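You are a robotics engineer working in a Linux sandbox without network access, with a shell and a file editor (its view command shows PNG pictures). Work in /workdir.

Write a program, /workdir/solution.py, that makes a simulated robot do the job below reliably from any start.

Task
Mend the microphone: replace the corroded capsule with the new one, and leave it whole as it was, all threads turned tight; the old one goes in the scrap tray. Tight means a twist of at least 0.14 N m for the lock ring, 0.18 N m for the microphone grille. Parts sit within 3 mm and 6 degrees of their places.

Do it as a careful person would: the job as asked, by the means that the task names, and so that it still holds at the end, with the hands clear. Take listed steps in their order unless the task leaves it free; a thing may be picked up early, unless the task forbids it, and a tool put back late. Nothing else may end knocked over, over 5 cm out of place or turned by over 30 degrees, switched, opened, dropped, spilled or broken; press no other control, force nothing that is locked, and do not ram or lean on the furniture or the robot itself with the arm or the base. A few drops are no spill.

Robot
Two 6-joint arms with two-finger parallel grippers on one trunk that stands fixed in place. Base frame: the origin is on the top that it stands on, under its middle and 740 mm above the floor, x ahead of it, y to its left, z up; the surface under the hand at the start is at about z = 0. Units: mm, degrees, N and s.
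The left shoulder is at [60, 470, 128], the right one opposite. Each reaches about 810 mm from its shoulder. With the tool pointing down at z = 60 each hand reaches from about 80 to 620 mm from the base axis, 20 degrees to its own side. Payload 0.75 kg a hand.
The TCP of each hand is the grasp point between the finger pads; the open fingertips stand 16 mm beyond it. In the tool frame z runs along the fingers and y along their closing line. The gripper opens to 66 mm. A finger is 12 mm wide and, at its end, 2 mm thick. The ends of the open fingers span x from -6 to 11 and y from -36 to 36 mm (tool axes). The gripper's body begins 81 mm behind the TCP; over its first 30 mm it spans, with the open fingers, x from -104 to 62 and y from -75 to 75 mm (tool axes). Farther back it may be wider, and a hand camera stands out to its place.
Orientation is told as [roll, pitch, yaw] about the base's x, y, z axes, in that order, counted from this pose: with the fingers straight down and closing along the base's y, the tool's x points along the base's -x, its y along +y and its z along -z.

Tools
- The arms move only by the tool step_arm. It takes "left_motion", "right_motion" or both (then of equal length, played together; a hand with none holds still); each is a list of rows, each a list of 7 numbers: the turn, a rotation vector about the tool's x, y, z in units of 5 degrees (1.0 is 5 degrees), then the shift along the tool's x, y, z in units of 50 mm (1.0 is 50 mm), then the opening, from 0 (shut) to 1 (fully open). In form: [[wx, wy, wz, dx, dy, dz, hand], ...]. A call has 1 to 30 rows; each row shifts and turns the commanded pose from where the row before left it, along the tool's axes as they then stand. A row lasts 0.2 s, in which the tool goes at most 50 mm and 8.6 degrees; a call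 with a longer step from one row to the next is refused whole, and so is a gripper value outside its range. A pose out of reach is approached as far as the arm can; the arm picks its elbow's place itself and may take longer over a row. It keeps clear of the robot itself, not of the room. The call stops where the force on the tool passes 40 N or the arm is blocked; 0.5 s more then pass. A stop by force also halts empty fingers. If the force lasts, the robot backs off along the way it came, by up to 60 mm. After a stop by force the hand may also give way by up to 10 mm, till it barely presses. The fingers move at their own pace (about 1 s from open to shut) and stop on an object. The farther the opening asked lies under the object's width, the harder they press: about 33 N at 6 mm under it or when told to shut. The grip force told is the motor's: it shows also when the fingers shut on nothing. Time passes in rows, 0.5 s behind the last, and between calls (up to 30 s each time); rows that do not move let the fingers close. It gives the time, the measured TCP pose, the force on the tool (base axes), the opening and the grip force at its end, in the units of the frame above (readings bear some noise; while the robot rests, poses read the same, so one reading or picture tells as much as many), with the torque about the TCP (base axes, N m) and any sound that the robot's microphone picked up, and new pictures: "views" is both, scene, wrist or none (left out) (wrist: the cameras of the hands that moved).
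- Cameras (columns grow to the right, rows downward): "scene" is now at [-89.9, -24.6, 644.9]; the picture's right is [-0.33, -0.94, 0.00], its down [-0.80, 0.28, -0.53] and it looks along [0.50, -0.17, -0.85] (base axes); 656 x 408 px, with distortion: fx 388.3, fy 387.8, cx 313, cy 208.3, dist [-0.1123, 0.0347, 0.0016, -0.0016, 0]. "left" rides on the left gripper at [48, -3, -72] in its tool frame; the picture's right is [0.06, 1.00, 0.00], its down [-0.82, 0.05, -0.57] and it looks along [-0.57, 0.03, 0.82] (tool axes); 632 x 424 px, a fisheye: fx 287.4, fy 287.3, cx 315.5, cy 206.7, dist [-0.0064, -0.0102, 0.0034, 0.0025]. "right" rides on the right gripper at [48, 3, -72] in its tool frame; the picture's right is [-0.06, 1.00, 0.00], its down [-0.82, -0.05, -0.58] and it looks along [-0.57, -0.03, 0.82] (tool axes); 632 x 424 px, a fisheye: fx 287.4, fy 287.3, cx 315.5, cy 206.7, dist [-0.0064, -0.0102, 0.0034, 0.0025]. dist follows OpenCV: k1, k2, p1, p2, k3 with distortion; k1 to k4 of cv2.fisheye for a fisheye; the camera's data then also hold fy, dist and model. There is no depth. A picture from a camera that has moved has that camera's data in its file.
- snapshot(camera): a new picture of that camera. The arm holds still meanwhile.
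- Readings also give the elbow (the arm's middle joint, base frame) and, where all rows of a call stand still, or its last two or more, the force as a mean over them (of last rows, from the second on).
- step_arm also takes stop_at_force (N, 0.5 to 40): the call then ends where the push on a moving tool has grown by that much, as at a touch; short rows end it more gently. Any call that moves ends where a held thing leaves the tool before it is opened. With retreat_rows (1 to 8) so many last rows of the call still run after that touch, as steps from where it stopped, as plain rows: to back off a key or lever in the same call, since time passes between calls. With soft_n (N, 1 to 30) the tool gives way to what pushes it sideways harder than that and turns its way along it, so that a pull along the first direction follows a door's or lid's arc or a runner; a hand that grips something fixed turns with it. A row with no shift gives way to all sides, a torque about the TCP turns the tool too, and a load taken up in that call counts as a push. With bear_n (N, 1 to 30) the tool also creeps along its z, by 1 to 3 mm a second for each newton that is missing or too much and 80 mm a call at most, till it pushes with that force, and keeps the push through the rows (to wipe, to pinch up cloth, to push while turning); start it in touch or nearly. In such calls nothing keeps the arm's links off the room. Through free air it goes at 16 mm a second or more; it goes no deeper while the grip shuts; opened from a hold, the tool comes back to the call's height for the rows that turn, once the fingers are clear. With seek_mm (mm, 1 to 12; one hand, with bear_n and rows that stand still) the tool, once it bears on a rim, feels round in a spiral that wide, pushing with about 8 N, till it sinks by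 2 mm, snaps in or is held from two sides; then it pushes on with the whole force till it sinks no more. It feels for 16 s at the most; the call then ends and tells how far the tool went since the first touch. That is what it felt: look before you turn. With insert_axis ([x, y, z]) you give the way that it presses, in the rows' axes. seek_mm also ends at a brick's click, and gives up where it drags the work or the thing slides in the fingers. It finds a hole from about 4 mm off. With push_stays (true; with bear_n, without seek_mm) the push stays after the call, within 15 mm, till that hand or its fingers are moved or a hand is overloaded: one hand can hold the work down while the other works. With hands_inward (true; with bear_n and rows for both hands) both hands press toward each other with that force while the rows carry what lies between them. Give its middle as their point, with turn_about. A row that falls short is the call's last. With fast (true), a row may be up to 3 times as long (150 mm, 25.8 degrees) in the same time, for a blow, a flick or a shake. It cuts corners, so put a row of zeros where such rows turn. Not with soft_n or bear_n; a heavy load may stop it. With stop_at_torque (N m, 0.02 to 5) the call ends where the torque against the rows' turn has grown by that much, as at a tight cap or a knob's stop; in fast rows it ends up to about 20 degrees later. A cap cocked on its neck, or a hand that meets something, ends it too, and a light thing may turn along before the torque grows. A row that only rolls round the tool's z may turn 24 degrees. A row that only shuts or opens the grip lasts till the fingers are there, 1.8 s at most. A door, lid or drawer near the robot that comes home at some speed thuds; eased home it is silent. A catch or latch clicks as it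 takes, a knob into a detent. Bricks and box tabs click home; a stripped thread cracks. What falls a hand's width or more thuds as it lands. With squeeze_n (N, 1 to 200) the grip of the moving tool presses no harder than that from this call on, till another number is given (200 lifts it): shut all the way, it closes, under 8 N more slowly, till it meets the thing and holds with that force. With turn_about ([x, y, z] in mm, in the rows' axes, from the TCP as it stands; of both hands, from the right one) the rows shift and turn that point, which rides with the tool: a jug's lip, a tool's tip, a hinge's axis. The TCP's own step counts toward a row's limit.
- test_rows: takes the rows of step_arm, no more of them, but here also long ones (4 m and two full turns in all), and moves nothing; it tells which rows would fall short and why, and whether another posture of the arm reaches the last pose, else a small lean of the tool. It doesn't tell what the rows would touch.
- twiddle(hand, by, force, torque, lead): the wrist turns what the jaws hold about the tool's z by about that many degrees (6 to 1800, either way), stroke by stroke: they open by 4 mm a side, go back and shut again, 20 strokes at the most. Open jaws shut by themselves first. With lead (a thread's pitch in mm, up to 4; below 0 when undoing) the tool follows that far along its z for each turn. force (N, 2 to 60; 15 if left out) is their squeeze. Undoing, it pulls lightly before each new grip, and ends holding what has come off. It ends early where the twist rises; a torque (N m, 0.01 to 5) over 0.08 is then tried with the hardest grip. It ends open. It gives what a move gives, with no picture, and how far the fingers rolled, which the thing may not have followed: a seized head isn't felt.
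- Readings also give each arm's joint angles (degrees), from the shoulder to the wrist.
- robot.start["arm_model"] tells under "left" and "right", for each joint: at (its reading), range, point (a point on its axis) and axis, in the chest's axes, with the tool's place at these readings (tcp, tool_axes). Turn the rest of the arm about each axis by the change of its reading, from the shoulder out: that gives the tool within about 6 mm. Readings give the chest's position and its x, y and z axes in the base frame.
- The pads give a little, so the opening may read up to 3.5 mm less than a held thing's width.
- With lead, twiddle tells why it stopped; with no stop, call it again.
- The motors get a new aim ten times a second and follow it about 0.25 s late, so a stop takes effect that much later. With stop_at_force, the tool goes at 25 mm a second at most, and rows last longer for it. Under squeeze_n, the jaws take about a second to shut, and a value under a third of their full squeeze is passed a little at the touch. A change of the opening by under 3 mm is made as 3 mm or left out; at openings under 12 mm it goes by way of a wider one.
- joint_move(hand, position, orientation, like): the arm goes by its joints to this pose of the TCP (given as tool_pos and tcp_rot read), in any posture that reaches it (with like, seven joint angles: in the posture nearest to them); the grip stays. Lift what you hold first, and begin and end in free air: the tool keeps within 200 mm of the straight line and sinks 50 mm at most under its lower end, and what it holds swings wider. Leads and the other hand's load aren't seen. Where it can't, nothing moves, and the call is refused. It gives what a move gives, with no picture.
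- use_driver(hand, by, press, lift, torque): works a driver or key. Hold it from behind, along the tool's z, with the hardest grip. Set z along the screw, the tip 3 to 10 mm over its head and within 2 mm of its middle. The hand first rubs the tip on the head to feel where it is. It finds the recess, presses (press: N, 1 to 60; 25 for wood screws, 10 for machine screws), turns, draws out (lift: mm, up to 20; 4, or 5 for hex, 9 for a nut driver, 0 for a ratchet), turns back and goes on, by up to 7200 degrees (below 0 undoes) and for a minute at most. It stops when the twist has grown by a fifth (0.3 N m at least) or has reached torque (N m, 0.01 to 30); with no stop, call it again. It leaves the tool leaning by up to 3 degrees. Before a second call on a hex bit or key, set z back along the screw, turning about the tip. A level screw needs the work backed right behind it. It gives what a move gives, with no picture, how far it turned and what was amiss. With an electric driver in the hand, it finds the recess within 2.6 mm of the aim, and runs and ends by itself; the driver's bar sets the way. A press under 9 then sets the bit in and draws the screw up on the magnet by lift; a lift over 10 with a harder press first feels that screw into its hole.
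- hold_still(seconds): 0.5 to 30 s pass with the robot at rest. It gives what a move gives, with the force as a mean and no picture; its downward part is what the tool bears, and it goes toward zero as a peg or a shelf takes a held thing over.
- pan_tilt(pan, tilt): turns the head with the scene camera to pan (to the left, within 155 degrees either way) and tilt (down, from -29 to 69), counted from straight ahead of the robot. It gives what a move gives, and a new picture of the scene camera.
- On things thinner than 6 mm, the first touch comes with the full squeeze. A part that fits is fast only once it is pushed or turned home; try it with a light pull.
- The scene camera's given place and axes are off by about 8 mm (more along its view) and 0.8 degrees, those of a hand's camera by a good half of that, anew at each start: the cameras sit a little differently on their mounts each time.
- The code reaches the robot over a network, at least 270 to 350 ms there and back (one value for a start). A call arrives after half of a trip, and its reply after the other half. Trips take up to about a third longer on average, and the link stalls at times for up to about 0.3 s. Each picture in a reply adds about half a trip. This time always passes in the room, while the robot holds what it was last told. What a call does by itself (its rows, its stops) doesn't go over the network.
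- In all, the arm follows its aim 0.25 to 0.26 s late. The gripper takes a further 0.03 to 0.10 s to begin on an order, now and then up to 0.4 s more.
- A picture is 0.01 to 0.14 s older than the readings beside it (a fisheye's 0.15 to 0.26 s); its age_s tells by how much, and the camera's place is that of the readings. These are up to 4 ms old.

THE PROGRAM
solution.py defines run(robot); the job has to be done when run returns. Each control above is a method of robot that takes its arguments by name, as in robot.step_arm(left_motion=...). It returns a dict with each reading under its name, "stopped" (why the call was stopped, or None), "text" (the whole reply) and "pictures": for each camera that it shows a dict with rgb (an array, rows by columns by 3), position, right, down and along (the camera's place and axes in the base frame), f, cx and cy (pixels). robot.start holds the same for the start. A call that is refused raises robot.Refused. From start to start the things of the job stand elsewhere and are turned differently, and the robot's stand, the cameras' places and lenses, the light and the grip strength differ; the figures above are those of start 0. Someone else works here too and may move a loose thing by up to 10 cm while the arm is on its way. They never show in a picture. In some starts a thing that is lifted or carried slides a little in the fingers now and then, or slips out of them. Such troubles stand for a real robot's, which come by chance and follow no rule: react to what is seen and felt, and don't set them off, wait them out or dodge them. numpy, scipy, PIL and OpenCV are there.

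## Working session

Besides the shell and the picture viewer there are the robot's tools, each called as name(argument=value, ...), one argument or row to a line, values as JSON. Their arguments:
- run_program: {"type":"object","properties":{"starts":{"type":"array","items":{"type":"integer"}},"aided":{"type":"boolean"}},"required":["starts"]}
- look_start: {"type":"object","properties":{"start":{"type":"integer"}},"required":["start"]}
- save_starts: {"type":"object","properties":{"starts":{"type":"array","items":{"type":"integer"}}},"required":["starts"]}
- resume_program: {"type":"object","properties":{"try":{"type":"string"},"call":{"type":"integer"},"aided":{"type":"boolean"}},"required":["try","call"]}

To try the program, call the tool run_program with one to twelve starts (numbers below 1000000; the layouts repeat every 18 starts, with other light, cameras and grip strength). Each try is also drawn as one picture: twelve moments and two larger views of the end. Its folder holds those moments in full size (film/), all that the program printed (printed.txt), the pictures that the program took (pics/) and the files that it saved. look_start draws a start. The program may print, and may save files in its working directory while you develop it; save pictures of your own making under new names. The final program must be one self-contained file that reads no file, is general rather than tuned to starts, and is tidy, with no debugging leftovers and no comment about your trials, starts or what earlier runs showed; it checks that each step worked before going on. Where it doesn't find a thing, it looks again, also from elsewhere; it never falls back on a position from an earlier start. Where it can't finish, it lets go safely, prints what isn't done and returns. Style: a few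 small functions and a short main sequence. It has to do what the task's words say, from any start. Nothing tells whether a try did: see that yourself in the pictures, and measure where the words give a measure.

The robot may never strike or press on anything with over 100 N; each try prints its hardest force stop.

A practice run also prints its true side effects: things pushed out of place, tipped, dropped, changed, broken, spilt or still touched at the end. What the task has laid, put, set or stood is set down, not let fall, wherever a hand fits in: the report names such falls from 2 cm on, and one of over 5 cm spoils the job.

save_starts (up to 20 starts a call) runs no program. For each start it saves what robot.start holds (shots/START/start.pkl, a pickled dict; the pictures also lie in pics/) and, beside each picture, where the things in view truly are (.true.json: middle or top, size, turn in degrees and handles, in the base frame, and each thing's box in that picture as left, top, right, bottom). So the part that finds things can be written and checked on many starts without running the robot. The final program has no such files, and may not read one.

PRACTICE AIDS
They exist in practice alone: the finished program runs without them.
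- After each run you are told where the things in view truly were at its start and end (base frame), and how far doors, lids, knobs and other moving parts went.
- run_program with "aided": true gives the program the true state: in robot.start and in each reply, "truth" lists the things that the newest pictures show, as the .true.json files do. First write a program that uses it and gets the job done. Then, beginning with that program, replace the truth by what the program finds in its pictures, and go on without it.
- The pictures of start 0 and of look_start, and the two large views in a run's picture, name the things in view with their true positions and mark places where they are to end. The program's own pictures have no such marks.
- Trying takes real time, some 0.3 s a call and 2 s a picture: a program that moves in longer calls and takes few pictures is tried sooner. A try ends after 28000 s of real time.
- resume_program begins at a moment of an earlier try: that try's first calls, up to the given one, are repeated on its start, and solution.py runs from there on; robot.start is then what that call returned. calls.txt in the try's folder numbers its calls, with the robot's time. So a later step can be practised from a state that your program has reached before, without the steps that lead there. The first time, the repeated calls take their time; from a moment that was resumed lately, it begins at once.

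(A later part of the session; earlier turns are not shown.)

```bash
cd /workdir; cat src/f_job.py
```

```text
# ---------------------------------------------------------------- taking and putting

def hand_points(opening):
    """Points on the outside of a hand, in its tool's axes."""
    fingers = [(x, side * (opening / 2 + 3 + 35 * t), 16 - 97 * t)
               for t in np.linspace(0, 1, 6) for x in (-6 - 10 * t, 11 + 10 * t) for side in (-1, 1)]
    body = [(x, y, z) for x in np.linspace(-104, 62, 8) for y in np.linspace(-75, 75, 7) for z in (-81, -120)
            if np.hypot(x, y) < 112]
    return np.vstack([fingers, body, [(70, 0, -65)], circle(45, -170, 8), circle(45, -220, 8)])


def slanted(part, slant):
    """A part's foot and axis in the tool's axes when its top leans toward the camera by an angle."""
    axis = np.array([np.sin(np.radians(slant)), 0, -np.cos(np.radians(slant))])
    return [0, 0, 9] - axis * (part.hold - 9), axis


def hand_for(bench, arm, part, held, foot, axis, like=None):
    """The easiest hand pose that has a held part at a place."""
    grasp = np.c_[[0, 1, 0], np.cross(held[1], [0, 1, 0]), held[1]]
    middle, options = foot + axis * part.height / 2, []
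    for spin in range(0, 360, 10):
        axes = frame_of(axis) @ turn(UP * spin) @ grasp.T
        if axes[2, 2] < -0.55 and abs(axes[2, 1]) < 0.1:
            p = foot - axes @ held[0]
            gap = bench.clearance(part, middle, p, axes)
            away = np.linalg.norm(turn_of((arm.down(p, 0) if like is None else like).T @ axes))
            if gap > 3:
                options.append((away + 10 * max(0, 20 - gap) * (like is None), p, axes))
    for _, p, axes in sorted(options, key=lambda option: option[0]):
        if all(arm.solve(at, axes, 36 if like is None else 22) is not None for at in (p, level(p, max(SAFE, p[2] + HOVER)))):
            return p, axes
    raise Setback(f"no hand pose suits the {part.name}")


def suits(bench, arm, part, held, *places):
    with suppress(Setback):
        return all(hand_for(bench, arm, part, held, *place) for place in places)


def carries(bench, part, goal):
    """Carries that bring a part toward standing at a goal, best first: arm, slant, foot and axis."""
    arms = bench.nearest_arms(part.foot)
    if part.axis[2] > 0.5:
        yield from ((arm, slant, goal, UP) for slant in (0, -15, -30, -45) for arm in arms)
    for arm in arms:
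        spot = bench.free_spot(arm, part, goal if part.axis[2] > 0.5 else part.foot)
        if part.axis[2] > -0.5:
            yield from ((arm, slant, spot, UP) for slant in ((0, -15, -30) if part.axis[2] > 0.5 else (45, -45)))
        for turned in (0, 30, -30, 60, -60, 90, -90) if part.axis[2] < 0.5 else ():
            axis = turn(UP * (arm.bearing(spot) + turned)) @ [-1.0, 0, 0]
            foot = spot + UP * part.radius - axis * part.height / 2
            if suits(bench, arm, part, slanted(part, 45), (foot, axis)):
                yield from ((arm, slant, foot, axis) for slant in ((90, -90) if part.axis[2] > -0.5 else (135, -135)))


def plan_carry(bench, part, goal):
    for arm, slant, foot, axis in carries(bench, part, goal):
        if part.holder:
            if arm is part.holder and suits(bench, arm, part, part.held, (foot, axis)):
                return arm, slant, foot, axis
        elif suits(bench, arm, part, slanted(part, slant), (part.foot, part.axis), (foot, axis)):
            return arm, slant, foot, axis
    raise Unfinished(f"no hand can get at the {part.name}")


def close_on(arm, part, squeeze):
    width = arm.grip(part.shut, squeeze_n=squeeze)
    show(arm, 'closed on ' + part.name)  # dbg
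    if not -4.5 < width - part.width < 5:
        raise Setback(f"the fingers missed the {part.name}")
    return width


def pick(bench, arm, part, slant):
    """Take a part from the bench or off the microphone."""
    held = slanted(part, slant)
    p, axes = hand_for(bench, arm, part, held, part.foot, part.axis)
    arm.opening = min(1.0, (part.width + 20) / 66)
    arm.travel(p + UP * HOVER, axes)
    (bench.sight_mounted if part.mounted else bench.sight_part)(arm.look(), part)
    p, axes = hand_for(bench, arm, part, held, part.foot, part.axis, like=axes)
    floor = part.middle()[2] - (part.height / 2 if part.axis[2] else part.radius)
    p[2] += max(0, floor + 2.5 - (p + hand_points(part.width) @ axes.T)[:, 2].min())
    part.known = False
    arm.settle(p + UP * min(HOVER, part.height + 22 - part.hold), axes, 2.0)
    if not arm.descend(p, axes, 16.0):
        raise Setback(f"the hand met something on its way to the {part.name}")
    if part.mounted and part.pitch:
        unscrew(bench, arm, part)
    else:
        arm.settle(p, axes, 1.0, 4)
        for _ in range(4):
            if close_on(arm, part, part.squeeze) < part.width + 1.0 or not part.flat or slant:
                break
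            arm.grip(part.width + 12)
            arm.roll(-np.copysign(part.flat / 4, arm.twist()))
        else:
            close_on(arm, part, part.squeeze)
        p, axes = arm.pose()
        held = axes.T @ (part.foot - p) * [1, 0, 1], unit(axes.T @ part.axis * [1, 0, 1])
    part.holder, part.held = arm, held
    if part.mounted:
        part.mounted = False
        arm.rise(bench.mic_top() + 6 + part.hold, 14.0)


def sight_held(view, part):
    """Check that a part is still in the fingers, and measure a ring that has slid in them."""
    (p, axes), held = view.tool, part.held
    foot, axis = view.in_hand(held[0]), axes @ held[1]
    dbg('   held likeness', likeness([view], part.skin, foot[None], axis).round(2))  # dbg
    if part.holder.width() < part.width - 5 or part.shut and likeness([view], part.skin, foot[None], axis)[0] < part.alike:
        part.foot, part.holder = level(p, 0), None
        raise Setback(f"the {part.name} slipped out")
    ways = np.r_[np.c_[axes.T, np.zeros((3, 3))], [[0, 0, 0, *axes[:, 1]]]]
    quality, foot, axis = fit_round(view, part.marks, foot, axis, ways, (12, 6, 3, 2))
    foot, axis = axes.T @ (foot - p), axes.T @ axis
    dbg('   in hand', part.name, round(quality, 2), 'shift', foot - held[0], 'pitch', np.degrees(np.arcsin(np.cross(held[1], axis)[1])).round(1), truth_in_hand(view, part))  # dbg
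    if len(part.marks) > 1 and quality > 0.65:
        part.held = foot, axis


def lower(arm, p, axes):
    """Ease a held part down, wiggling it where it catches; gives how far above its place it stays."""
    for _ in range(3):
        with suppress(Setback):
            if arm.descend(p + UP * 2, axes, 10.0):
                arm.move(p - UP / 2, axes, 4.0)
        show(arm, f'lowered {arm.pose()[0][2] - p[2]:.1f}')  # dbg
        if arm.pose()[0][2] < p[2] + 6:
            break
        arm.roll(12, step=6)
        arm.roll(-12, step=6)
    return arm.pose()[0][2] - p[2]


def put(bench, part, foot, axis):
    """Set a held part down, on the microphone or elsewhere, and see that it is there."""
    arm, on_mic = part.holder, apart(foot, bench.mic) < 20
    p, axes = hand_for(bench, arm, part, part.held, foot, axis)
    arm.travel(p + UP * HOVER, axes)
    view = arm.look()
    sight_held(view, part)
    if on_mic:
        bench.sight_mic(view, (12, 6, 3, 2))
        foot = level(bench.mic, foot[2])
    p, axes = hand_for(bench, arm, part, part.held, foot, axis, like=axes)
    arm.settle(p + UP * (bench.mic_top() + 7 - foot[2] if on_mic else 12), axes, 0.6 if on_mic else 3.0, 10)
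    show(arm, 'entry')  # dbg
    if lower(arm, p, axes) > (part.leeway if on_mic else 15):
        bench.room[apart(BENCH, foot) < 30] = 0
        raise Setback(f"the {part.name} doesn't go down")
    arm.grip(part.width + 20)
    part.foot, part.axis, part.mounted, part.known, part.holder = foot, axis, on_mic, True, None
    if on_mic and part.pitch:
        screw(bench, arm, part)
    arm.rise(p[2] + HOVER)
    if not on_mic:
        bench.sight_part(arm.look(), part)
    elif bench.sight_mounted(arm.look(), part):
        raise Setback(f"the {part.name} isn't seated")


# ---------------------------------------------------------------- threads

def regrip(bench, arm, part, rise, back, squeeze):
    """Let go, roll back by as many whole flats as an angle holds, and take the part again at its very middle."""
    arm.grip(part.width + 17)
    arm.roll(int(back / part.flat) * part.flat)
    bench.sight_mic(arm.look())
    arm.settle(level(bench.mic, part.seat + rise + part.hold), arm.down(bench.mic), 0.6, 12)
    close_on(arm, part, squeeze)


def unscrew(bench, arm, part):
    """Undo a part stroke by stroke till it lifts off and the microphone stays standing."""
    for stroke in range(8):
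        regrip(bench, arm, part, min(stroke, 3) * part.pitch, -168 - arm.twist(), LIGHT if stroke else part.squeeze)
        if stroke == 0:
            arm.roll(50, step=10)
        arm.roll(166 - arm.twist(), step=16, squeeze_n=LIGHT)
        show(arm, 'unscrewed')  # dbg
        if stroke >= 3:
            close_on(arm, part, part.squeeze)
            p, axes = level(bench.mic, arm.pose()[0][2]), arm.down(bench.mic)
            arm.move(p + UP * 14, axes, 4.0)
            raised = fit_round(arm.look(), FOOT, bench.mic, ways=np.eye(6)[:3])[1][2]
            show(arm, f'pulled, foot at {raised:.1f}')  # dbg
            if raised < 2.5:
                arm.learn_sag()
                return
            arm.move(p, axes, 4.0)
    raise Unfinished(f"the {part.name} doesn't come off")


def tighten(bench, arm, part, idle):
    """Turn on in small steps with a firm grip; True if the twist shows the thread to be tight."""
    regrip(bench, arm, part, 0, 90 * (arm.twist() < -135), part.squeeze)
    for _ in range(9):
        arm.roll(-3)
        twist = arm.read("ft_torque")[2] - idle
        show(arm, f'tighten {twist:.2f}')  # dbg
        if twist > part.twist + 0.18:
            break
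    return twist > part.twist + 0.1


def screw(bench, arm, part):
    """Run a part down its thread with a light grip, then make it tight; one that binds early is not forced."""
    turned, idle = 0.0, []
    for _ in range(9):
        late = turned > 700
        regrip(bench, arm, part, max(3 - turned / 330, 0) * part.pitch, 168 - arm.twist(), MEDIUM if late else LIGHT)
        before = arm.twist()
        stopped = arm.roll(-162 - before, -part.pitch - 1.5, step=8 if late else 12, stop_at_torque=0.12 if late else 0.2)["stopped"]
        turned += before - arm.twist()
        show(arm, f'screwed {turned:.0f}')  # dbg
        if not stopped:
            idle.append(arm.read("ft_torque")[2])
        elif turned > 800 and tighten(bench, arm, part, np.median(idle or [0.1])):
            arm.grip(part.width + 17)
            return
    raise Setback(f"the {part.name} doesn't run down its thread")


# ---------------------------------------------------------------- the job

def locate(bench, part):
    """Make sure of where a part is, with empty hands open; what isn't known is looked for."""
    if part.holder:
        with suppress(Setback):
            sight_held(part.holder.look(), part)
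    for arm in bench.arms:
        if arm is not part.holder and arm.opening * 66 < part.width:
            arm.grip(part.width + 20)
        arm.rise(arm.pose()[0][2] + 40 * (apart(arm.pose()[0], bench.mic) < 30), 14.0)
    if bench.in_doubt:
        bench.look_again(SURVEY[:3])
    if not (part.mounted or part.known or part.holder or apart(part.foot, bench.mic) > 40 and bench.inspect(part, part.foot)):
        bench.search(part)
    if part.mounted:
        part.foot = level(bench.mic, part.seat)


def bring(bench, part, goal, there=lambda: False):
    """Bring a part to stand at the place that goal() gives, looking anew after each setback."""
    setback = None
    for _ in range(12):
        try:
            locate(bench, part)
            if there():
                return
            target = goal()
            arm, slant, foot, axis = plan_carry(bench, part, target)
            dbg('CARRY', part.name, arm.side, slant, part.foot, part.axis, '->', foot, axis)  # dbg
            if not part.holder:
                bench.use(arm)
                pick(bench, arm, part, slant)
            put(bench, part, foot, axis)
            if foot is target:
                return
        except Setback as error:
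            setback = error
            dbg('SETBACK', setback)  # dbg
            for arm in bench.arms: show(arm, 'setback')  # dbg
    raise Unfinished(f"the {part.name} can't be brought to its place: {setback}")


def park(bench, part):
    bring(bench, part, lambda: bench.free_spot(part.holder or bench.nearest_arms(bench.mic)[0], part, bench.mic))


def scrap(bench, part):
    bring(bench, part, lambda: level(bench.tray, TRAY_FLOOR), lambda: part.known and bench.in_tray(part.middle()))


def mount(bench, part):
    bring(bench, part, lambda: level(bench.mic, part.seat + 3.2 * part.pitch))


def withdraw(bench):
    """Set down what is still held, and take the hands away."""
    for part in bench.parts:
        if part.holder:
            with suppress(Unfinished):
                park(bench, part)
    for arm in bench.arms:
        with suppress(Setback):
            arm.grip(66)
            arm.rise(SAFE)
    with suppress(Setback):
        bench.use(None)


def run(robot):
    bench = Bench(robot)
    grille, foam, ring, old, new = bench.parts
    try:
        bench.start()
        for part in (grille, foam, ring):
            park(bench, part)
        scrap(bench, old)
        for part in (new, ring, foam, grille):
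            mount(bench, part)
        bench.in_doubt, old.known = True, False
        scrap(bench, old)
        print("Done: the new capsule is in, both threads are tight and the old capsule is in the scrap tray.")
    except (Unfinished, Setback, robot.Refused) as reason:
        print("Not done:", reason)
    withdraw(bench)
```

```bash
cd /workdir; cat src/c_calibration.py src/d_vision.py
```

```text
# ---------------------------------------------------------------- calibration on the bench's grain

def tints(view):
    """Log red over green, log green over blue and log brightness of each pixel."""
    logs = np.log(blur(view.rgb.astype(np.float32), 0.8) + 4)
    return np.dstack([logs[..., 0] - logs[..., 1], logs[..., 1] - logs[..., 2], logs.mean(2)])


def wood_tint(tint):
    a, b, light = np.moveaxis(tint, -1, 0)
    return np.median(tint[(a > 0.05) & (a < 0.5) & (b > 0.25) & (b < 0.95) & (light > 3.7)], axis=0)


def grain_marks(view):
    """Marks in the wood's grain as seen from above: places, descriptors and directions."""
    tint = tints(view)
    off = tint - wood_tint(tint)
    wood = ((abs(off[..., 0]) < 0.09) & (abs(off[..., 1]) < 0.16) & (off[..., 2] > -0.7)).astype(np.uint8)
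    wood = cv2.erode(cv2.morphologyEx(wood, cv2.MORPH_OPEN, np.ones((7, 7))), np.ones((5, 5)))
    grid = level_grid(-60, 450, -380, 380, 0)
    light, mask = cv2.split(view.sample(np.dstack([np.log(view.rgb.sum(2) + 10.0), wood]).astype(np.float32), grid))
    mask = ((mask > 0.99) & (unit(view.place - grid)[..., 2] > 0.4)).astype(np.float32)

    def mean(image, sigma):
        return blur(image * mask, sigma) / (blur(mask, sigma) + 1e-6)

    grain = (mean(light, 1) - mean(light, 4)) * mask
    grain = np.clip(128 + 45 * grain / (np.sqrt(mean(grain ** 2, 12)) + 1e-3), 15, 240).astype(np.uint8)
    finder = cv2.SIFT_create(2500, contrastThreshold=0.02, edgeThreshold=20)
    marks, looks = finder.detectAndCompute(grain, cv2.erode(mask.astype(np.uint8), np.ones((7, 7))))
    places = np.array([[m.pt[1], m.pt[0], 0] for m in marks]).reshape(-1, 3) + grid[0, 0]
    return places, looks, np.array([m.angle for m in marks])


def shared_marks(first, second):
    """Places of the marks that two views have in common."""
    (a, a_looks, a_angles), (b, b_looks, b_angles) = first, second
    none = np.zeros((0, 3)), np.zeros((0, 3))
    if min(len(a), len(b)) < 50:
        return none
    gap = (a_looks ** 2).sum(1)[:, None] + (b_looks ** 2).sum(1) - 2 * a_looks @ b_looks.T
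    near = cKDTree(a).sparse_distance_matrix(cKDTree(b), 65, output_type="ndarray")
    near = near[abs((a_angles[near["i"]] - b_angles[near["j"]] + 180) % 360 - 180) < 30]
    cost = np.full(gap.shape, 1e9, np.float32)
    cost[near["i"], near["j"]] = gap[near["i"], near["j"]]
    best, two = cost.argmin(1), np.partition(cost, 1, axis=1)
    clear = (two[:, 0] < 0.64 * two[:, 1]) & (two[:, 1] < 1e9)
    a, b = a[clear], b[best[clear]]
    if len(a) < 25:
        return none
    agree = cv2.findHomography(a[:, :2].copy(), b[:, :2].copy(), cv2.RANSAC, 2.0, maxIters=4000)[1].ravel() > 0
    return (a[agree], b[agree]) if agree.sum() >= 20 else none


def fingertip_corners(views):
    """Pixels of the two open fingertips' near corners, which stay put while all else changes."""
    light = np.percentile([v.rgb.max(2) for v in views], 70, axis=0).astype(np.float32)
    light = cv2.resize(light, None, fx=4, fy=4, interpolation=cv2.INTER_CUBIC)
    corners = []
    for side, guess in zip((-1, 1), views[0].pixels(views[0].in_hand(FINGERTIPS))):
        left, top = np.maximum(4 * (guess - 75), 0).astype(int)
        patch = light[top:top + 600, left:left + 600]
        dark = patch < np.mean(np.percentile(patch, [3, 55]))
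        outline = max(cv2.findContours(dark.astype(np.uint8), cv2.RETR_EXTERNAL, cv2.CHAIN_APPROX_NONE)[0], key=cv2.contourArea)
        outline = (outline[:, 0] + [left, top] + 0.5) / 4 - 0.5
        tip = outline[np.argmin(outline @ [0.6 * side, 1])]
        reach, inner = np.linalg.norm(outline - tip, axis=1), (outline - tip) @ [side, -0.6] < 0
        lines = [cv2.fitLine(outline[part].astype(np.float32), cv2.DIST_HUBER, 0, 0.01, 0.01).ravel()
                 for part in (inner & (reach > 3) & (reach < 17), ~inner & (reach > 6) & (reach < 35))]
        along = np.linalg.solve(np.c_[lines[0][:2], -lines[1][:2]], lines[1][2:] - lines[0][2:])[0]
        corners.append(lines[0][2:] + along * lines[0][:2])
    return np.array(corners)


def calibrate(arms, views):
    """Find each arm's joint offsets and camera mount from how the grain lines up between views."""
    marks = [grain_marks(v) for v in views]
    pairs = []
    for i in range(len(views)):
        for j in range(i):
            a, b = shared_marks(marks[i], marks[j])
            keep = np.linspace(0, len(a) - 1, min(len(a), 50)).astype(int)
            pairs += [(i, j, *(unit(x - views[n].place) @ views[n].axes for n, x in ((i, a[k]), (j, b[k])))) for k in keep]
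    first, second, first_rays, second_rays = map(np.array, zip(*pairs))
    own = [[v for v in views if v.arm is arm] for arm in arms]
    tips = [(vs[0], fingertip_corners(vs)) for vs in own]
    mounts = [arm.mount for arm in arms]
    spread = np.tile([1.0, 0.5, 0.5, 2.5, 1.0, 2.5, 4, 4, 4, 0.4, 0.4, 0.4], len(arms))

    def apply(x):
        for arm, (place, axes), part in zip(arms, mounts, x.reshape(-1, 12)):
            arm.offsets, arm.mount = part[:6], (place + part[6:9], turn(part[9:]) @ axes)
        for view in views:
            view.arm.place_camera(view)

    def misses(x):
        apply(x)
        places, axes = np.array([v.place for v in views]), np.array([v.axes for v in views])
        sights = [(places[n], np.einsum("kij,kj->ki", axes[n], rays)) for n, rays in ((first, first_rays), (second, second_rays))]
        out = []
        for (eye, ray), (other_eye, other_ray) in (sights, sights[::-1]):
            out.append(unit(eye - ray * (eye[:, 2] / ray[:, 2])[:, None] - other_eye) - other_ray)
        return np.r_[200 * np.ravel(out), np.ravel([v.pixels(v.in_hand(FINGERTIPS)) - seen for v, seen in tips]), x / spread]

    x = np.zeros(len(spread))
    for scale in (3.0, 0.5):
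        x = least_squares(misses, x, loss="cauchy", f_scale=scale, x_scale=spread, max_nfev=25).x
    return np.median(abs(misses(x)[:-len(x)])), len(pairs)


# ---------------------------------------------------------------- finding things

WOOD, MAT, GREY, BRASS, ORANGE, RED, DARK, UNSEEN = range(8)
TINTS = np.array([(0, 0), (-0.41, -0.17), (-0.19, -0.33), (0.02, 0.7), (0.37, 0.26), (0.62, -0.27)], np.float32)
BENCH = level_grid(0, 400, -400, 400, 0, 4.0)
FOOT = [([(62, 2), (62, 10)], GREY)]


def colours(view):
    """Each pixel's colour class, judged against the bench's wood."""
    if not hasattr(view, "classes"):
        off = tints(view) - view.arm.wood
        view.classes = np.argmin([((off[..., :2] - tint) ** 2).sum(2) for tint in TINTS], axis=0).astype(np.uint8)
        view.classes[(view.classes == GREY) & (off[..., 2] < -0.9) | (view.classes < GREY) & (off[..., 2] < -1.45)] = DARK
    return view.classes


def colours_at(view, points):
    uv = view.pixels(points).astype(np.float32)
    return cv2.remap(colours(view), uv[..., 0], uv[..., 1], cv2.INTER_NEAREST, borderValue=UNSEEN)


def share(views, colour, z):
    """For each cell of the bench at a height, the share of the views that show a colour there."""
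    seen = np.array([colours_at(view, BENCH + UP * z) for view in views])
    return ((seen == colour).sum(0) / ((seen < DARK).sum(0) + 0.1 * len(views))).astype(np.float32)


def disc_mean(image, radius):
    size = 2 * round(radius / 4) + 1
    disc = cv2.getStructuringElement(cv2.MORPH_ELLIPSE, (size, size)).astype(np.float32)
    return cv2.filter2D(image, -1, disc / disc.sum())


def blobs(views, colour, radius, z, count=1):
    """The places where a patch of a colour and size stands out most, with how well it does."""
    image = share(views, colour, z)
    score = 2 * disc_mean(image, radius) - disc_mean(image, 1.4 * radius + 4) - disc_mean(image, 2 * radius + 4)
    score[(apart(BENCH, 0) < 75) | (apart(abs(BENCH), np.array([60, 470, 0])) < 170)] = -9
    found = []
    for _ in range(count):
        cell = np.unravel_index(score.argmax(), score.shape)
        found.append((BENCH[cell].copy(), score[cell]))
        score[apart(BENCH, BENCH[cell]) < 2 * radius] = -9
    return found


def frame_of(axis):
    side = unit(np.cross(axis, UP if abs(axis[2]) < 0.7 else [1.0, 0, 0]))
    return np.c_[side, np.cross(axis, side), axis]


def circle(radius, z, count):
    angles = np.linspace(0, 2 * np.pi, count, endpoint=False)
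    return np.c_[radius * np.cos(angles), radius * np.sin(angles), np.full(count, z)]


def skin_of(profile):
    """Patches of a round thing's surface: their places, normals as long as their areas, and colours."""
    places, normals, paints = [], [], []
    for (r0, z0, _), (r1, z1, colour) in zip([(0, 0, None)] + profile, profile):
        count = int(np.hypot(r1 - r0, z1 - z0) / 4) + 1 if colour is not None else 0
        for t in (np.arange(count) + 0.5) / count:
            radius = r0 + t * (r1 - r0)
            places.append(circle(radius, z0 + t * (z1 - z0), 20))
            normals.append(circle(z1 - z0, r0 - r1, 20) * radius / count)
            paints += [colour] * 20
    return np.vstack(places), np.vstack(normals), np.array(paints)


def likeness(views, skin, feet, axis):
    """How well the colours in the views agree with a thing at each of some places, 1 at best."""
    places, normals, paints = skin
    axes, total, area = frame_of(axis), 0.0, 0.0
    for view in views:
        weight = normals @ axes.T @ unit(view.place - feet[0])
        front = weight > 0
        seen = colours_at(view, feet[:, None] + places[front] @ axes.T)
        agree = np.where(seen == paints[front], 1.0, np.where(seen < DARK, -0.3, 0.0))
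        total, area = total + agree @ weight[front], area + np.linalg.norm(normals, axis=1).sum() / 4
    return total / area


def variants(middle, axis):
    return [(middle, turn(UP * angle) @ axis) for angle in ((0,) if axis[2] else (0, -8, 8, -16, 16))]


def best_pose(views, part, poses, reach, step):
    """The likeliest of some (middle, axis) poses, each shifted about on a grid: likeness, middle and axis."""
    shifts, tried = level_grid(-reach, reach + 0.1, -reach, reach + 0.1, 0, step).reshape(-1, 3), []
    for middle, axis in poses:
        score = likeness(views, part.skin, middle + shifts - axis * part.height / 2, axis)
        tried.append((score.max(), middle + shifts[score.argmax()], axis))
    return max(tried, key=lambda entry: entry[0])


def rest_pose(views, part, near, floors):
    """How a part rests near a place, standing or lying on one of some floors: likeness, foot and axis."""
    found = []
    for axes, rise in (([UP], part.height / 2), ([-UP], part.height / 2), (circle(1, 0, 12), part.radius - 1)):
        poses = [(level(near, floor + rise), axis) for axis in axes for floor in floors]
        _, middle, axis = best_pose(views, part, poses, 15, 3)
        score, middle, axis = best_pose(views, part, variants(middle, axis), 3, 1)
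        found.append((score, middle - axis * part.height / 2, axis))
    crisp = np.median([fit_round(view, part.marks, found[0][1], reaches=(5, 3, 2))[0] for view in views])
    dbg('   rest', part.name, 'crisp', round(crisp, 2), [(round(float(s), 2), f, a) for s, f, a in found])  # dbg
    return found[0] if crisp > part.crisp + 0.15 else max(found, key=lambda entry: entry[0])


def outline(view, shape, foot, axes):
    """A round thing's outline: points in the thing's own axes, their pixels and outward normals."""
    skin = np.vstack([circle(r, z, 90) for r, z, *_ in shape])
    pixels = view.pixels(foot + skin @ axes.T)
    ring = cv2.convexHull(pixels.astype(np.float32), returnPoints=False).ravel()
    ring = np.r_[ring, ring[0]]
    way = np.r_[0, np.cumsum(np.linalg.norm(np.diff(pixels[ring], axis=0), axis=1))]
    stations = np.linspace(0, way[-1], 120, endpoint=False)
    points = np.array([np.interp(stations, way, skin[ring, k]) for k in range(3)]).T
    pixels = view.pixels(foot + points @ axes.T)
    ahead = np.roll(pixels, -1, 0) - np.roll(pixels, 1, 0) + 1e-9
    return points, pixels, unit(ahead[:, ::-1] * [1, -1])


def edge_offsets(view, colour, pixels, normals, reach):
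    """How far along each normal the edge of a colour (or any edge) lies, and whether one shows there."""
    steps = np.arange(-reach - 3, reach + 3.1, 0.5)
    uv = (pixels[:, None] + steps[:, None] * normals[:, None]).astype(np.float32)
    rgb, inside = (cv2.remap(x.astype(np.float32), uv[..., 0], uv[..., 1], cv2.INTER_LINEAR)
                   for x in (view.rgb, np.isin(colours(view), [GREY, DARK] if colour == GREY else colour)))
    slope = np.linalg.norm(rgb[:, 8:-4] - rgb[:, 4:-8], axis=2)
    change = 1 if colour is None else np.clip(inside[:, :-12] - inside[:, 12:], 0, 1)
    score = slope * change * ((uv > 0) & (uv < view.rgb.shape[1::-1])).all((1, 2))[:, None]
    best = score.argmax(1)
    weight = np.clip(slope - 0.6 * slope[np.arange(len(best)), best][:, None], 0, None)
    weight = weight * (abs(np.arange(slope.shape[1]) - best[:, None]) <= 3)
    return weight @ steps[6:-6] / (weight.sum(1) + 1e-9), score.max(1) > 12


def fit_round(view, marks, foot, axis=UP, ways=np.eye(6)[:2], reaches=(10, 5, 3, 2)):
    """Shift and tip a round thing in some ways till its marks, each a shape and a colour, meet the edges seen."""
    axes = frame_of(axis)

    def moved(x):
        step = x @ ways
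        return foot + step[:3], turn(step[3:]) @ axes

    for reach in reaches:
        edges = []
        for shape, colour in marks:
            points, pixels, normals = outline(view, shape, foot, axes)
            offsets, found = edge_offsets(view, colour, pixels, normals, reach)
            edges.append(np.c_[points, pixels + normals * offsets[:, None], normals][found])
        points, seen, normals = np.split(np.vstack(edges), [3, 5], axis=1)

        def misses(x):
            at, facing = moved(x)
            return np.r_[((view.pixels(at + points @ facing.T) - seen) * normals).sum(1), 0.05 * x]

        fit = least_squares(misses, np.zeros(len(ways)), loss="cauchy", f_scale=reach / 4)
        foot, axes = moved(fit.x)
    return (abs(fit.fun[:-len(ways)]) < 1).sum() / (120 * len(marks)), foot, axes[:, 2]


@dataclass(eq=False)
class Part:
    """A round part: how it looks, how it is held, where it belongs and where it is."""
    name: str
    colour: int
    profile: list           # radius, height and colour, from its foot to its top
    marks: list             # shapes whose edges are measured, each with its colour
    alike: float            # least likeness and least share of edges at which it counts as seen
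    crisp: float
    hold: float             # height of the TCP over its foot
    width: float            # what the jaws read on it
    squeeze: float
    seat: float             # height of its foot in the microphone
    leeway: float           # from this far above its seat it slides home by itself
    shut: float = 0.0       # the jaws stop here on a soft part
    pitch: float = 0.0
    twist: float = 0.0
    flat: int = 0           # angle between the flats round its side

    def __post_init__(self):
        self.skin, self.marks = skin_of(self.profile), self.marks or [(self.profile, self.colour)]
        self.radius, self.height = max(r for r, *_ in self.profile), self.profile[-1][1]
        self.foot, self.axis, self.mounted, self.known = None, UP, True, False
        self.holder = self.held = None

    def middle(self):
        return self.foot + self.axis * self.height / 2


def capsule(name, colour):
    profile = [(7, 0, DARK), (13, 11, DARK), (13, 14, colour), (11, 36, colour), (9, 36.5, colour), (0, 36.5, GREY)]
    return Part(name, colour, profile, [([(9, 36.5)], GREY)], alike=0.1, crisp=0.5, hold=37, width=20.8, squeeze=20, seat=109, leeway=8)


def make_parts():
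    dome = [(r, z, GREY) for r, z in [(24, 0), (26.3, 12), (26.3, 45), (24.4, 58), (20, 64), (9, 67), (0, 68)]]
    sock = [(r, z, ORANGE) for r, z in [(18.1, 0), (18.1, 21.5), (14.1, 29.5), (0, 29.5)]]
    band = [(14, 0, None), (19, 0, GREY), (19, 15, GREY), (11.8, 15, GREY)]
    return (Part("grille", GREY, dome, [], alike=0.35, crisp=0.25, hold=34, width=49.7, squeeze=20, seat=100, leeway=15,
                 pitch=1.5, twist=0.18, flat=30),
            Part("foam sock", ORANGE, sock, [], alike=0.4, crisp=0.65, hold=25, width=34.3, squeeze=3, seat=126, leeway=10, shut=32.5),
            Part("lock ring", GREY, band, [([(18.7, 15)], None), ([(11.8, 15)], None)], alike=0.75, crisp=0.5, hold=19, width=35.2,
                 squeeze=25, seat=111.5, leeway=19, pitch=1.0, twist=0.14, flat=45),
            capsule("old capsule", ORANGE), capsule("new capsule", BRASS))
```

```bash
cd /workdir; cat src/e_bench.py; cat dev/live.py dev/hooks.py dev/harness.py
```

```text
# ---------------------------------------------------------------- what is where

SURVEY = [(200, 220, 280, -90, 0, 0), (250, 170, 230, -20, -15, 0), (280, 170, 240, -165, -10, 0),
          (300, 290, 140, -130, 0, 0), (130, 290, 130, -70, -10, 0), (170, 200, 250, -90, -35, 0),
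          (200, 190, 230, -90, 0, 25), (220, 250, 220, -90, 20, -25), (220, 230, 260, -120, -15, -20)]
REST = (230, 330, 260, -70, 0, 0)
MAT_TOP, HOLDER_FLOOR, TRAY_FLOOR, SOCKET_TOP = 8.5, 11.0, 4.0, 120.0


class Unfinished(Exception):
    """The job can't be brought to its end."""


class Bench:
    """The arms, and what they have seen of the things on the bench."""

    def __init__(self, robot):
        self.link = Link(robot)
        self.arms = [Arm(self.link, side) for side in ("left", "right")]
        self.parts = make_parts()
        self.mic = self.tray = None
        self.in_doubt = True

    def play_both(self, rows, **options):
        count = max(1, *map(len, rows))
        rows = [own + [[0.0] * 6 + [arm.opening]] * (count - len(own)) for arm, own in zip(self.arms, rows)]
        for first in range(0, count, 30):
            reply = self.link.call("step_arm", left_motion=rows[0][first:first + 30], right_motion=rows[1][first:first + 30], **options)
            if reply["stopped"]:
                for arm in self.arms:
                    arm.aim = arm.read_pose()
                break
        return reply

    def pose_both(self, x, y, z, yaw, lean, sway):
        goals = [arm.solve(np.array([x, y * arm.sign, z], float), pointing(yaw * arm.sign, lean, sway * arm.sign)) for arm in self.arms]
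        self.play_both([arm.rows_to(goal) for arm, goal in zip(self.arms, goals)])

    def survey(self, poses):
        """Pictures from both hands at some mirrored poses."""
        views = []
        for pose in poses:
            self.pose_both(*pose)
            reply = self.play_both([[], []], views="wrist")
            views += [arm.view(reply) for arm in self.arms]
        self.pose_both(*REST)
        return views

    def start(self):
        views = self.survey(SURVEY)
        dbg('calibration', calibrate(self.arms, views))  # dbg
        for arm in self.arms:
            arm.wood = np.median([wood_tint(tints(view)) for view in views if view.arm is arm], axis=0)
        wood, mat = (4 * cv2.distanceTransform((share(views, colour, z) > 0.5).astype(np.uint8), cv2.DIST_L2, 5)
                     for colour, z in ((WOOD, 0), (MAT, MAT_TOP)))
        self.room, self.floor = np.maximum(wood, mat), np.where(mat > wood, MAT_TOP, 0.0)
        self.parts[-1].foot, self.parts[-1].mounted = blobs(views, BRASS, 12, 22)[0][0], False
        self.place_fixtures(views)
        if self.in_doubt:
            self.look_again([(x + 60, y - 20, z + 30, *angles) for x, y, z, *angles in SURVEY[:3]])
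        if self.mic is None or self.tray is None:
            raise Unfinished("the microphone or the scrap tray can't be found")

    def place_fixtures(self, views):
        (mic, mic_score), (tray, tray_score) = blobs(views, GREY, 62, 8)[0], blobs(views, RED, 58, 12)[0]
        dbg('fixtures', mic, mic_score, tray, tray_score)  # dbg
        self.mic = mic if mic_score > 0.5 else self.mic
        self.tray = tray if tray_score > 0.35 else self.tray
        self.in_doubt = mic_score <= 0.5 or tray_score <= 0.35

    def use(self, arm):
        """Send the other arm out of the way."""
        for other in self.arms:
            p = np.array([REST[0], REST[1] * other.sign, REST[2]], float)
            if other is not arm and np.linalg.norm(other.pose()[0] - p) > 30:
                other.travel(p, pointing(REST[3] * other.sign))

    def nearest_arms(self, p):
        return sorted(self.arms, key=lambda arm: apart(arm.points[0], p))

    def in_tray(self, p):
        return apart(p, self.tray) < 48

    def mic_top(self):
        return max([SOCKET_TOP] + [part.seat + part.height + 4 * part.pitch for part in self.parts if part.mounted])

    def obstacles(self, but):
        """Upright cylinders that a hand has to keep clear of: place, radius and top."""
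        loose = [(part.middle(), max(part.radius, part.height / 2), part.middle()[2] + part.height / 2 + 5)
                 for part in self.parts if part is not but and not part.mounted]
        return loose + [(np.zeros(3), 40, 900), (self.mic, 27, self.mic_top()), (self.mic, 55, 14), (self.tray, 65, 30)]

    def clearance(self, part, place, p, axes):
        """The gap between a hand that works on a part at some place and everything else."""
        points = p + hand_points(part.width + 18) @ axes.T
        return min(np.maximum(apart(points, at) - radius, points[:, 2] - top).min()
                   for at, radius, top in self.obstacles(part) if apart(at, place) > max(15, radius - 17))

    def free_spot(self, arm, part, near):
        """A bare, roomy place within an arm's easy reach, as near to a point as may be."""
        cost = apart(BENCH, near) + 20 * np.clip(44 - self.room, 0, None) + np.clip(60 - self.room, 0, None)
        cost += 20 * np.clip(abs(apart(BENCH, arm.points[0]) - 370) - 120, 0, None) + 20 * np.clip(abs(BENCH[..., 0] - 195) - 105, 0, None)
        for at, radius, top in self.obstacles(part):
            cost += 10 * np.clip(radius + (120 if top > 100 else 65) - apart(BENCH, at), 0, None)
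        cell = np.unravel_index(cost.argmin(), cost.shape)
        return level(BENCH[cell], self.floor[cell])

    def sight_mic(self, view, reaches=(6, 3, 2)):
        quality, foot, _ = fit_round(view, FOOT, self.mic, reaches=reaches)
        dbg('   mic', foot[:2], 'moved', (foot - self.mic)[:2], round(quality, 2))  # dbg
        if quality < 0.3:
            self.in_doubt = True
            raise Setback("the microphone isn't where it was")
        self.mic = foot

    def sight_mounted(self, view, part):
        """Measure a part on the microphone; gives how far above its seat it is, roughly."""
        self.sight_mic(view, (12, 6, 3, 2))
        for rise in (0, 8, 16):
            guess = level(self.mic, part.seat + rise)
            quality, foot, _ = fit_round(view, part.marks, guess, ways=np.eye(6)[:3], reaches=(6, 3, 2))
            score = likeness([view], part.skin, guess[None], UP)[0]
            dbg('   mounted', part.name, rise, 'likeness', round(score, 2), 'edges', round(quality, 2), foot - guess)  # dbg
            if quality > part.crisp and score > part.alike and apart(foot, guess) < 3.5 and abs(foot - guess)[2] < 7:
                part.foot, part.axis, part.mounted = guess, UP, True
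                return rise
        part.foot, part.mounted, part.known = self.mic, False, False
        raise Setback(f"the {part.name} isn't on the microphone")

    def sight_part(self, view, part):
        """Measure a loose part from above."""
        score, middle, axis = best_pose([view], part, variants(part.middle(), part.axis), 14, 1.4)
        quality, foot = 1.0, middle - axis * part.height / 2
        dbg('   part', part.name, 'likeness', round(score, 2), foot, axis, 'moved', (foot - part.foot)[:2])  # dbg
        if axis[2] > 0:
            quality, foot, _ = fit_round(view, part.marks, foot, reaches=(5, 3, 2))
            dbg('      edges', round(quality, 2), foot)  # dbg
        if score < 0.12 or quality < part.crisp:
            part.known = False
            raise Setback(f"the {part.name} isn't where it was")
        part.foot, part.axis = foot, axis

    def inspect(self, part, near):
        """Look at a place from three sides; True if the part rests there."""
        arm, views = self.nearest_arms(near)[0], []
        self.use(arm)
        for z in (125, SAFE):
            p = level(near, z)
            clear = [axes for axes in (arm.down(p, twist) for twist in range(-120, 121, 20))
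                     if self.clearance(part, near, p, axes) > 15 and arm.solve(level(p, SAFE), axes) is not None]
            if len(clear) > 4:
                break
        for axes in clear[::max((len(clear) - 1) // 2, 1)][:3]:
            arm.travel(p, axes)
            views.append(arm.look())
        if not views:
            return False
        score, foot, axis = rest_pose(views, part, near, [TRAY_FLOOR] if self.in_tray(near) else [0, MAT_TOP, HOLDER_FLOOR])
        dbg('   inspect', part.name, near, '->', round(score, 2), foot, axis)  # dbg
        if score > max(0.15, 0.6 * part.alike):
            part.foot, part.axis, part.mounted, part.known = foot, axis, False, True
        return part.known

    def look_again(self, poses):
        """Lift the hands and survey the bench, where things may have been moved."""
        for arm in self.arms:
            arm.rise(SAFE)
        self.use(None)
        views = self.survey(poses)
        self.place_fixtures(views)
        return views

    def search(self, part):
        """Find a part anew, on the bench or on the microphone."""
        for poses in (SURVEY[:3], SURVEY):
            views = self.look_again(poses)
            others = np.array([at for at, *_ in self.obstacles(part)[:-1]])
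            for near, score in blobs(views, part.colour, part.radius, part.height / 2, 8):
                dbg('   blob', near, score)  # dbg
                if score > 0.1 and apart(others, near).min() > 35 and self.inspect(part, near):
                    return
            arm = self.nearest_arms(self.mic)[0]
            self.use(arm)
            arm.travel(level(self.mic, part.seat + part.hold + HOVER), arm.down(self.mic, 0))
            with suppress(Setback):
                return self.sight_mounted(arm.look(), part)
        raise Unfinished(f"the {part.name} can't be found")


import glob,sys,os,time,traceback
sys.path.insert(0,'/workdir/dev')
from hooks import *
for _f in sorted(glob.glob('/workdir/src/[a-z]_*.py')): exec(compile(open(_f).read(),_f,'exec'))
_look=Arm.look
def _look2(self):
    v=_look(self); d=self.link.robot; v.truth=d.truth
    if d.truth: dbg(f'      [{d.n}] {os.path.basename(read_last(d))[:-4]}',brief(d))
    return v
def read_last(d): return d.files({'pictures':{c:0 for c in d.last['pictures']}}).popitem()[1] or ''
Arm.look=_look2
def truth_in_hand(view,part):
    t=[t for t in view.truth or [] if TRUE[part.name] in t['name'] and 'centre' in t]
    return ('true-tcp',np.array(t[0]['centre'])-view.tool[0],t[0].get('tilt')) if t else ''
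def probe(bench,view,part):
    foot=level(bench.mic,part.seat); feet=foot+UP*np.arange(-6,25,1.0)[:,None]; s=likeness([view],part.skin,feet,UP)
    q,f,_=fit_round(view,part.marks,foot,ways=np.eye(6)[2:3],reaches=(6,3,2)); q3,f3,_=fit_round(view,part.marks,foot,ways=np.eye(6)[:3],reaches=(6,3,2))
    dbg('   probe',part.name,'likeness',s[6].round(2),'best',s.max().round(2),'at',s.argmax()-6,'| z fit',round(q,2),(f-foot)[2].round(1),'| xyz',round(q3,2),f3-foot)
_run=run
def run(robot,replay=None,upto=0):
    t=time.time(); dev=Dev(robot,replay,upto)
    try: _run(dev)
    except Exception: dbg(traceback.format_exc()); print(traceback.format_exc()[-600:])
    dbg('END calls',dev.n,'sim',dev.last['time_s'],'cpu',round(time.process_time()))
from harness import *
import harness
TRUE={'grille':'grille','foam sock':'foam','lock ring':'ring','old capsule':'corroded','new capsule':'new caps'}
def brief(dev):
    out=[]
    for t in dev.truth or []:
        for k,n in (('desk','M'),('grille','G'),('foam','F'),('ring','R'),('corr','O'),('new cap','N')):
            if k in t['name'] and 'centre' in t: out.append(f"{n}{[round(x) for x in t['centre']]}{t.get('yaw'):.0f}"+(f"/{t['tilt']}" if t.get('tilt') else ''))
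    return ' '.join(out).replace(', ',',')
def show(arm,tag=''):
    r=arm.link.reading; p,R=arm.pose(); e=extra(r)
    dbg(f"[{arm.link.robot.n}] {tag} t={r['time_s']:.0f} {arm.side[0]} p={p.round(1)} tw={arm.twist():.0f} F={arm.read('wrist_force')} Tz={arm.read('ft_torque')[2]} w={arm.read('width')} g={arm.read('grip_force')}",(r['stopped'] or '')[:60],[x[:70] for x in e if 'commanded pose is now' not in x] or '')
def truth_in_hand(view,part):
    return ''
def probe(bench,view,part):
    pass
import os,glob,pickle,builtins,time
import numpy as np
from PIL import Image
np.set_printoptions(precision=2,suppress=True,linewidth=250)
def dbg(*a):
    with open('dbg.txt','a') as f: builtins.print(*a,file=f)
def slim(r,files):
    d={k:v for k,v in r.items() if k!='pictures'}
    d['pictures']={c:{**{a:b for a,b in p.items() if a!='rgb'},'file':files.get(c)} for c,p in (r.get('pictures') or {}).items()}
    return d
def fat(r):
    d=dict(r); d['pictures']={c:{**p,'rgb':np.array(Image.open(p['file']).convert('RGB'))} for c,p in r['pictures'].items()}
    return d
def read_log(run):
    out=[]
    with open(run+'/log.pk','rb') as f:
        while True:
            try: out.append(pickle.load(f))
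            except EOFError: return out
class Dev:
    """Logs every call; replays the first calls of an earlier try."""
    def __init__(s,robot,replay=None,upto=0):
        s.r=robot; s.Refused=robot.Refused if robot else Exception; s.n=0; s.old=read_log('/workdir/runs/'+replay)[:upto+1] if replay else []
        s.f=open('log.pk','wb')
        if s.old: s.start=fat(s.old[0][2]); s.put(s.old[0])
        else: s.start=robot.start; s.put(('start',{},slim(s.start,s.files(s.start))))
        s.last=s.start; s.truth=s.start.get('truth')
    def files(s,r):
        out={}
        for c,p in (r.get('pictures') or {}).items():
            fs=sorted(glob.glob(os.getcwd()+f'/pics/*_{c}.png'),key=lambda f:int(f.split('/')[-1].split('_')[0]))
            out[c]=fs[-1] if fs else None
        return out
    def put(s,e): pickle.dump(e,s.f); s.f.flush()
    def __getattr__(s,n):
        def f(**k):
            if s.n+1<len(s.old):
                s.n+=1; e=s.old[s.n]
                if e[0]!=n: raise RuntimeError(f'replay mismatch at {s.n}: {e[0]} vs {n}')
                s.put(e)
                if 'refused' in e[2]: raise s.Refused(e[2]['refused'])
                r=fat(e[2])
            else:
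                try: r=getattr(s.r,n)(**k)
                except s.Refused as x:
                    s.n+=1; s.put((n,k,{'refused':str(x),'pictures':{}})); dbg('REFUSED',s.n,n,x); raise
                s.n+=1; s.put((n,k,slim(r,s.files(r))))
            if 'left_tool_pos' in r: s.last=r
            if r.get('truth'): s.truth=r['truth']
            return r
        return f
def extra(r):
    return [l for l in r['text'].split('\n') if not l.startswith(('left_','right_','chest','head','time_s','left joints allow','right joints allow'))]
def show(arm,tag=''):
    r=arm.link.reading; p,R=arm.pose()
    dbg(f"[{arm.link.robot.n}] {tag} t={r['time_s']} p={p.round(1)} z={np.degrees(R[:2,2]).round(1)} yaw={np.degrees(np.arctan2(-R[1,0],-R[0,0])):.0f} F={arm.read('wrist_force')} T={arm.read('ft_torque')} w={arm.read('width')} g={arm.read('grip_force')}",r['stopped'] or '',extra(r) or '')
def things(dev,*names):
    for t in dev.truth or []:
        if 'centre' in t and any(n in t['name'] for n in names or ('desk','grille','caps','ring','foam','wind')): dbg('    T',t['name'],t['centre'],t.get('size'),'yaw',t.get('yaw'),'tilt',t.get('tilt'))
def true_of(truth,name):
    return [t for t in truth if name in t['name'] and 'centre' in t][0]
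```

```bash
cd /workdir; cat dev/off.py dev/lib.py dev/fake.py dev/sb.py dev/drift.py dev/calls.py; ls runs/026_start11 | head -30; ls runs/026_start11/pics | wc -l
```

```text
import sys,os; sys.path.insert(0,'/workdir/dev')
from lib import *; from harness import *
def setup(run,pics=True):
    log=read_log('/workdir/runs/'+run)
    class Rb: start=fat(log[0][2])
    link=Link(Rb); arms=[Arm(link,s) for s in ('left','right')]; views=[]
    for i,(name,k,r) in enumerate(log[1:],1):
        if 'left_tool_pos' in r: link.reading=r
        for a in arms:
            if a.side in r['pictures'] and (pics is True or len(views)<18 or i in pics):
                v=a.view(fat(r)); v.n=i; v.truth=r.get('truth'); v.file=r['pictures'][a.side]['file']; views.append(v)
    key='/workdir/dev/cache_%s.pk'%abs(int(Rb.start['pictures']['left']['rgb'].sum()))
    if not os.path.exists(key):
        calibrate(arms,views[:18]); pickle.dump([(a.offsets,a.mount) for a in arms],open(key,'wb'))
    for a,(o,m) in zip(arms,pickle.load(open(key,'rb'))):
        a.offsets,a.mount=o,m; a.wood=np.median([wood_tint(tints(v)) for v in views[:18] if v.arm is a],0)
    for v in views: v.arm.place_camera(v)
    return log,arms,views
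PAL=np.array([(200,170,110),(60,140,70),(150,150,170),(255,230,0),(255,110,0),(220,0,0),(0,0,0),(0,0,255)],np.uint8)
def paint(v,items,scale=2,col=(0,255,0)):
    im=cv2.resize(v.rgb,None,fx=scale,fy=scale,interpolation=cv2.INTER_CUBIC)
    for shape,foot,axis in items:
        for u in outline(v,shape,foot,frame_of(axis))[1][::2]: cv2.circle(im,tuple(np.round(((u+.5)*scale-.5)*16).astype(int)),12,col,-1,cv2.LINE_AA,4)
    return im
def save(ims,cols,name='s'):
    ims=list(ims)+[np.zeros_like(ims[0])]*(-len(ims)%cols)
    Image.fromarray(np.vstack([np.hstack(ims[k:k+cols]) for k in range(0,len(ims),cols)])).save(f'/workdir/pics/{name}.png')
import glob,sys,os,time
for _f in sorted(glob.glob('/workdir/src/[a-z]_*.py')): exec(compile(open(_f).read(),_f,'exec'))
# planning check without a robot
from off import *
import builtins
import lib
lib.dbg=lambda *a:None
for run in sys.argv[1:]:
    log,arms,views=setup(run,())
    class Rb: start=fat(log[0][2])
    b=Bench(Rb); b.arms=arms
    for pose in SURVEY+[REST]:
        x,y,z,yaw,lean,sway=pose
        q=[a.solve(np.array([x,y*a.sign,z],float),pointing(yaw*a.sign,lean,sway*a.sign)) for a in arms]
        if any(k is None for k in q): print('unreachable',pose,q)
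    b.survey=lambda poses:views[:18]; lib.calibrate=lambda *a:0
    b.start(); grille,foam,ring,old,new=b.parts
    s,new.foot,new.axis=rest_pose(sorted(views[:18],key=lambda v:np.linalg.norm(v.place-new.foot))[:6],new,new.foot,[0,8.5,11])
    print(run,b.mic,b.tray)
    def go(part,goal):
        for _ in range(4):
            t=time.time()
            if part.mounted: part.foot=level(b.mic,part.seat)
            g=goal(); arm,sl,f,a=plan_carry(b,part,g); h=slanted(part,sl)
            qs=[arm.solve(*hand_for(b,arm,part,h,*x)).round() for x in ((part.foot,part.axis),(f,a))]
            print('  ',part.name,arm.side,sl,f,a,*qs,round(time.time()-t,1)); part.foot,part.axis,part.mounted=f,a,apart(f,b.mic)<20
            if f is g: break
    for p in (grille,foam,ring): go(p,lambda:b.free_spot(b.nearest_arms(b.mic)[0],p,b.mic))
    go(old,lambda:level(b.tray,4)); go(new,lambda:level(b.mic,109))
    for p in (foam,grille,ring):
        for ax in (-UP,np.array([1.,0,0]),np.array([0,1.,0]),np.array([0,-1.,0])):
            p.mounted=False; p.axis=ax; p.foot=np.array([120,-110,p.height/2 if ax[2] else p.radius])-ax*p.height/2; print('--',ax)
            try: go(p,lambda:level(b.mic,p.seat))
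            except Unfinished as e: print(e)
# context of setbacks: sb.py RUN [before] [after] [max]
import sys,re
run=sys.argv[1]; a,b,m=[int(x) for x in (sys.argv[2:]+['6','2','3'][len(sys.argv)-2:])]
L=open(f'/workdir/runs/{run}/dbg.txt').read().split('\n')
L=[re.sub(r'  +',' ',re.sub(r' \d+_(left|right)','',l))[:175] for l in L if '] setback t=' not in l and not l.startswith(('fixtures','   held lik'))]
idx=[i for i,l in enumerate(L) if l.startswith('SETBACK')][:m]; keep=sorted({j for i in idx for j in range(max(i-a,0),min(i+b+1,len(L)))})
print('==',run)
for k,j in enumerate(keep):
    if k and keep[k-1]!=j-1: print('...')
    print(L[j])
# prints the log lines around each change of the microphone's true pose
import sys,re
for run in sys.argv[1:]:
    L=open(f'/workdir/runs/{run}/dbg.txt').read().split('\n'); last=None; since=[]; print('==',run)
    for l in L:
        m=re.search(r' M\[(-?\d+),(-?\d+),(\d+)\](-?\d+)(/\d+)?',l)
        if m:
            cur=[int(m.group(i)) for i in (1,2,4)]
            if last is None: first=cur
            if last and (abs(cur[0]-last[0])+abs(cur[1]-last[1])>2 or abs(cur[2]-last[2])>1):
                for s in since[-5:]: print('   ',s[:150])
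                print('  MOVED',[a-b for a,b in zip(cur,last)],m.group(5) or '')
            last=cur; since=[]
        elif l.startswith(('[','   mic','SETB')): since.append(l)
    if last: print(' total',[a-b for a,b in zip(last,first)])
import sys; sys.path.insert(0,'/workdir/dev')
from harness import *
log=read_log('/workdir/runs/'+sys.argv[1]); a,b=int(sys.argv[2]),int(sys.argv[3])
for i,(n,k,r) in enumerate(log):
    if a<=i<=b and 'left_tool_pos' in r:
        s='left' if 'left_motion' in k else 'right'; rows=np.array(k.get(s+'_motion',[[0]*7]))
        print(i,r['time_s'],s[0],len(rows),(rows[:,:6].sum(0)*[5,5,5,50,50,50]).round(1),round(rows[-1,6],2),{x:y for x,y in k.items() if 'motion' not in x} or '',r[s+'_tool_pos'],'F',r[s+'_wrist_force'],'Tz',r[s+'_ft_torque'][2],'w',r[s+'_width'],r[s+'_grip_force'],extra(r) or '',[p['file'].split('/')[-1] for p in r['pictures'].values()] or '')
calls.txt
dbg.txt
film
film.png
log.pk
pics
printed.txt
solution.py
140
```

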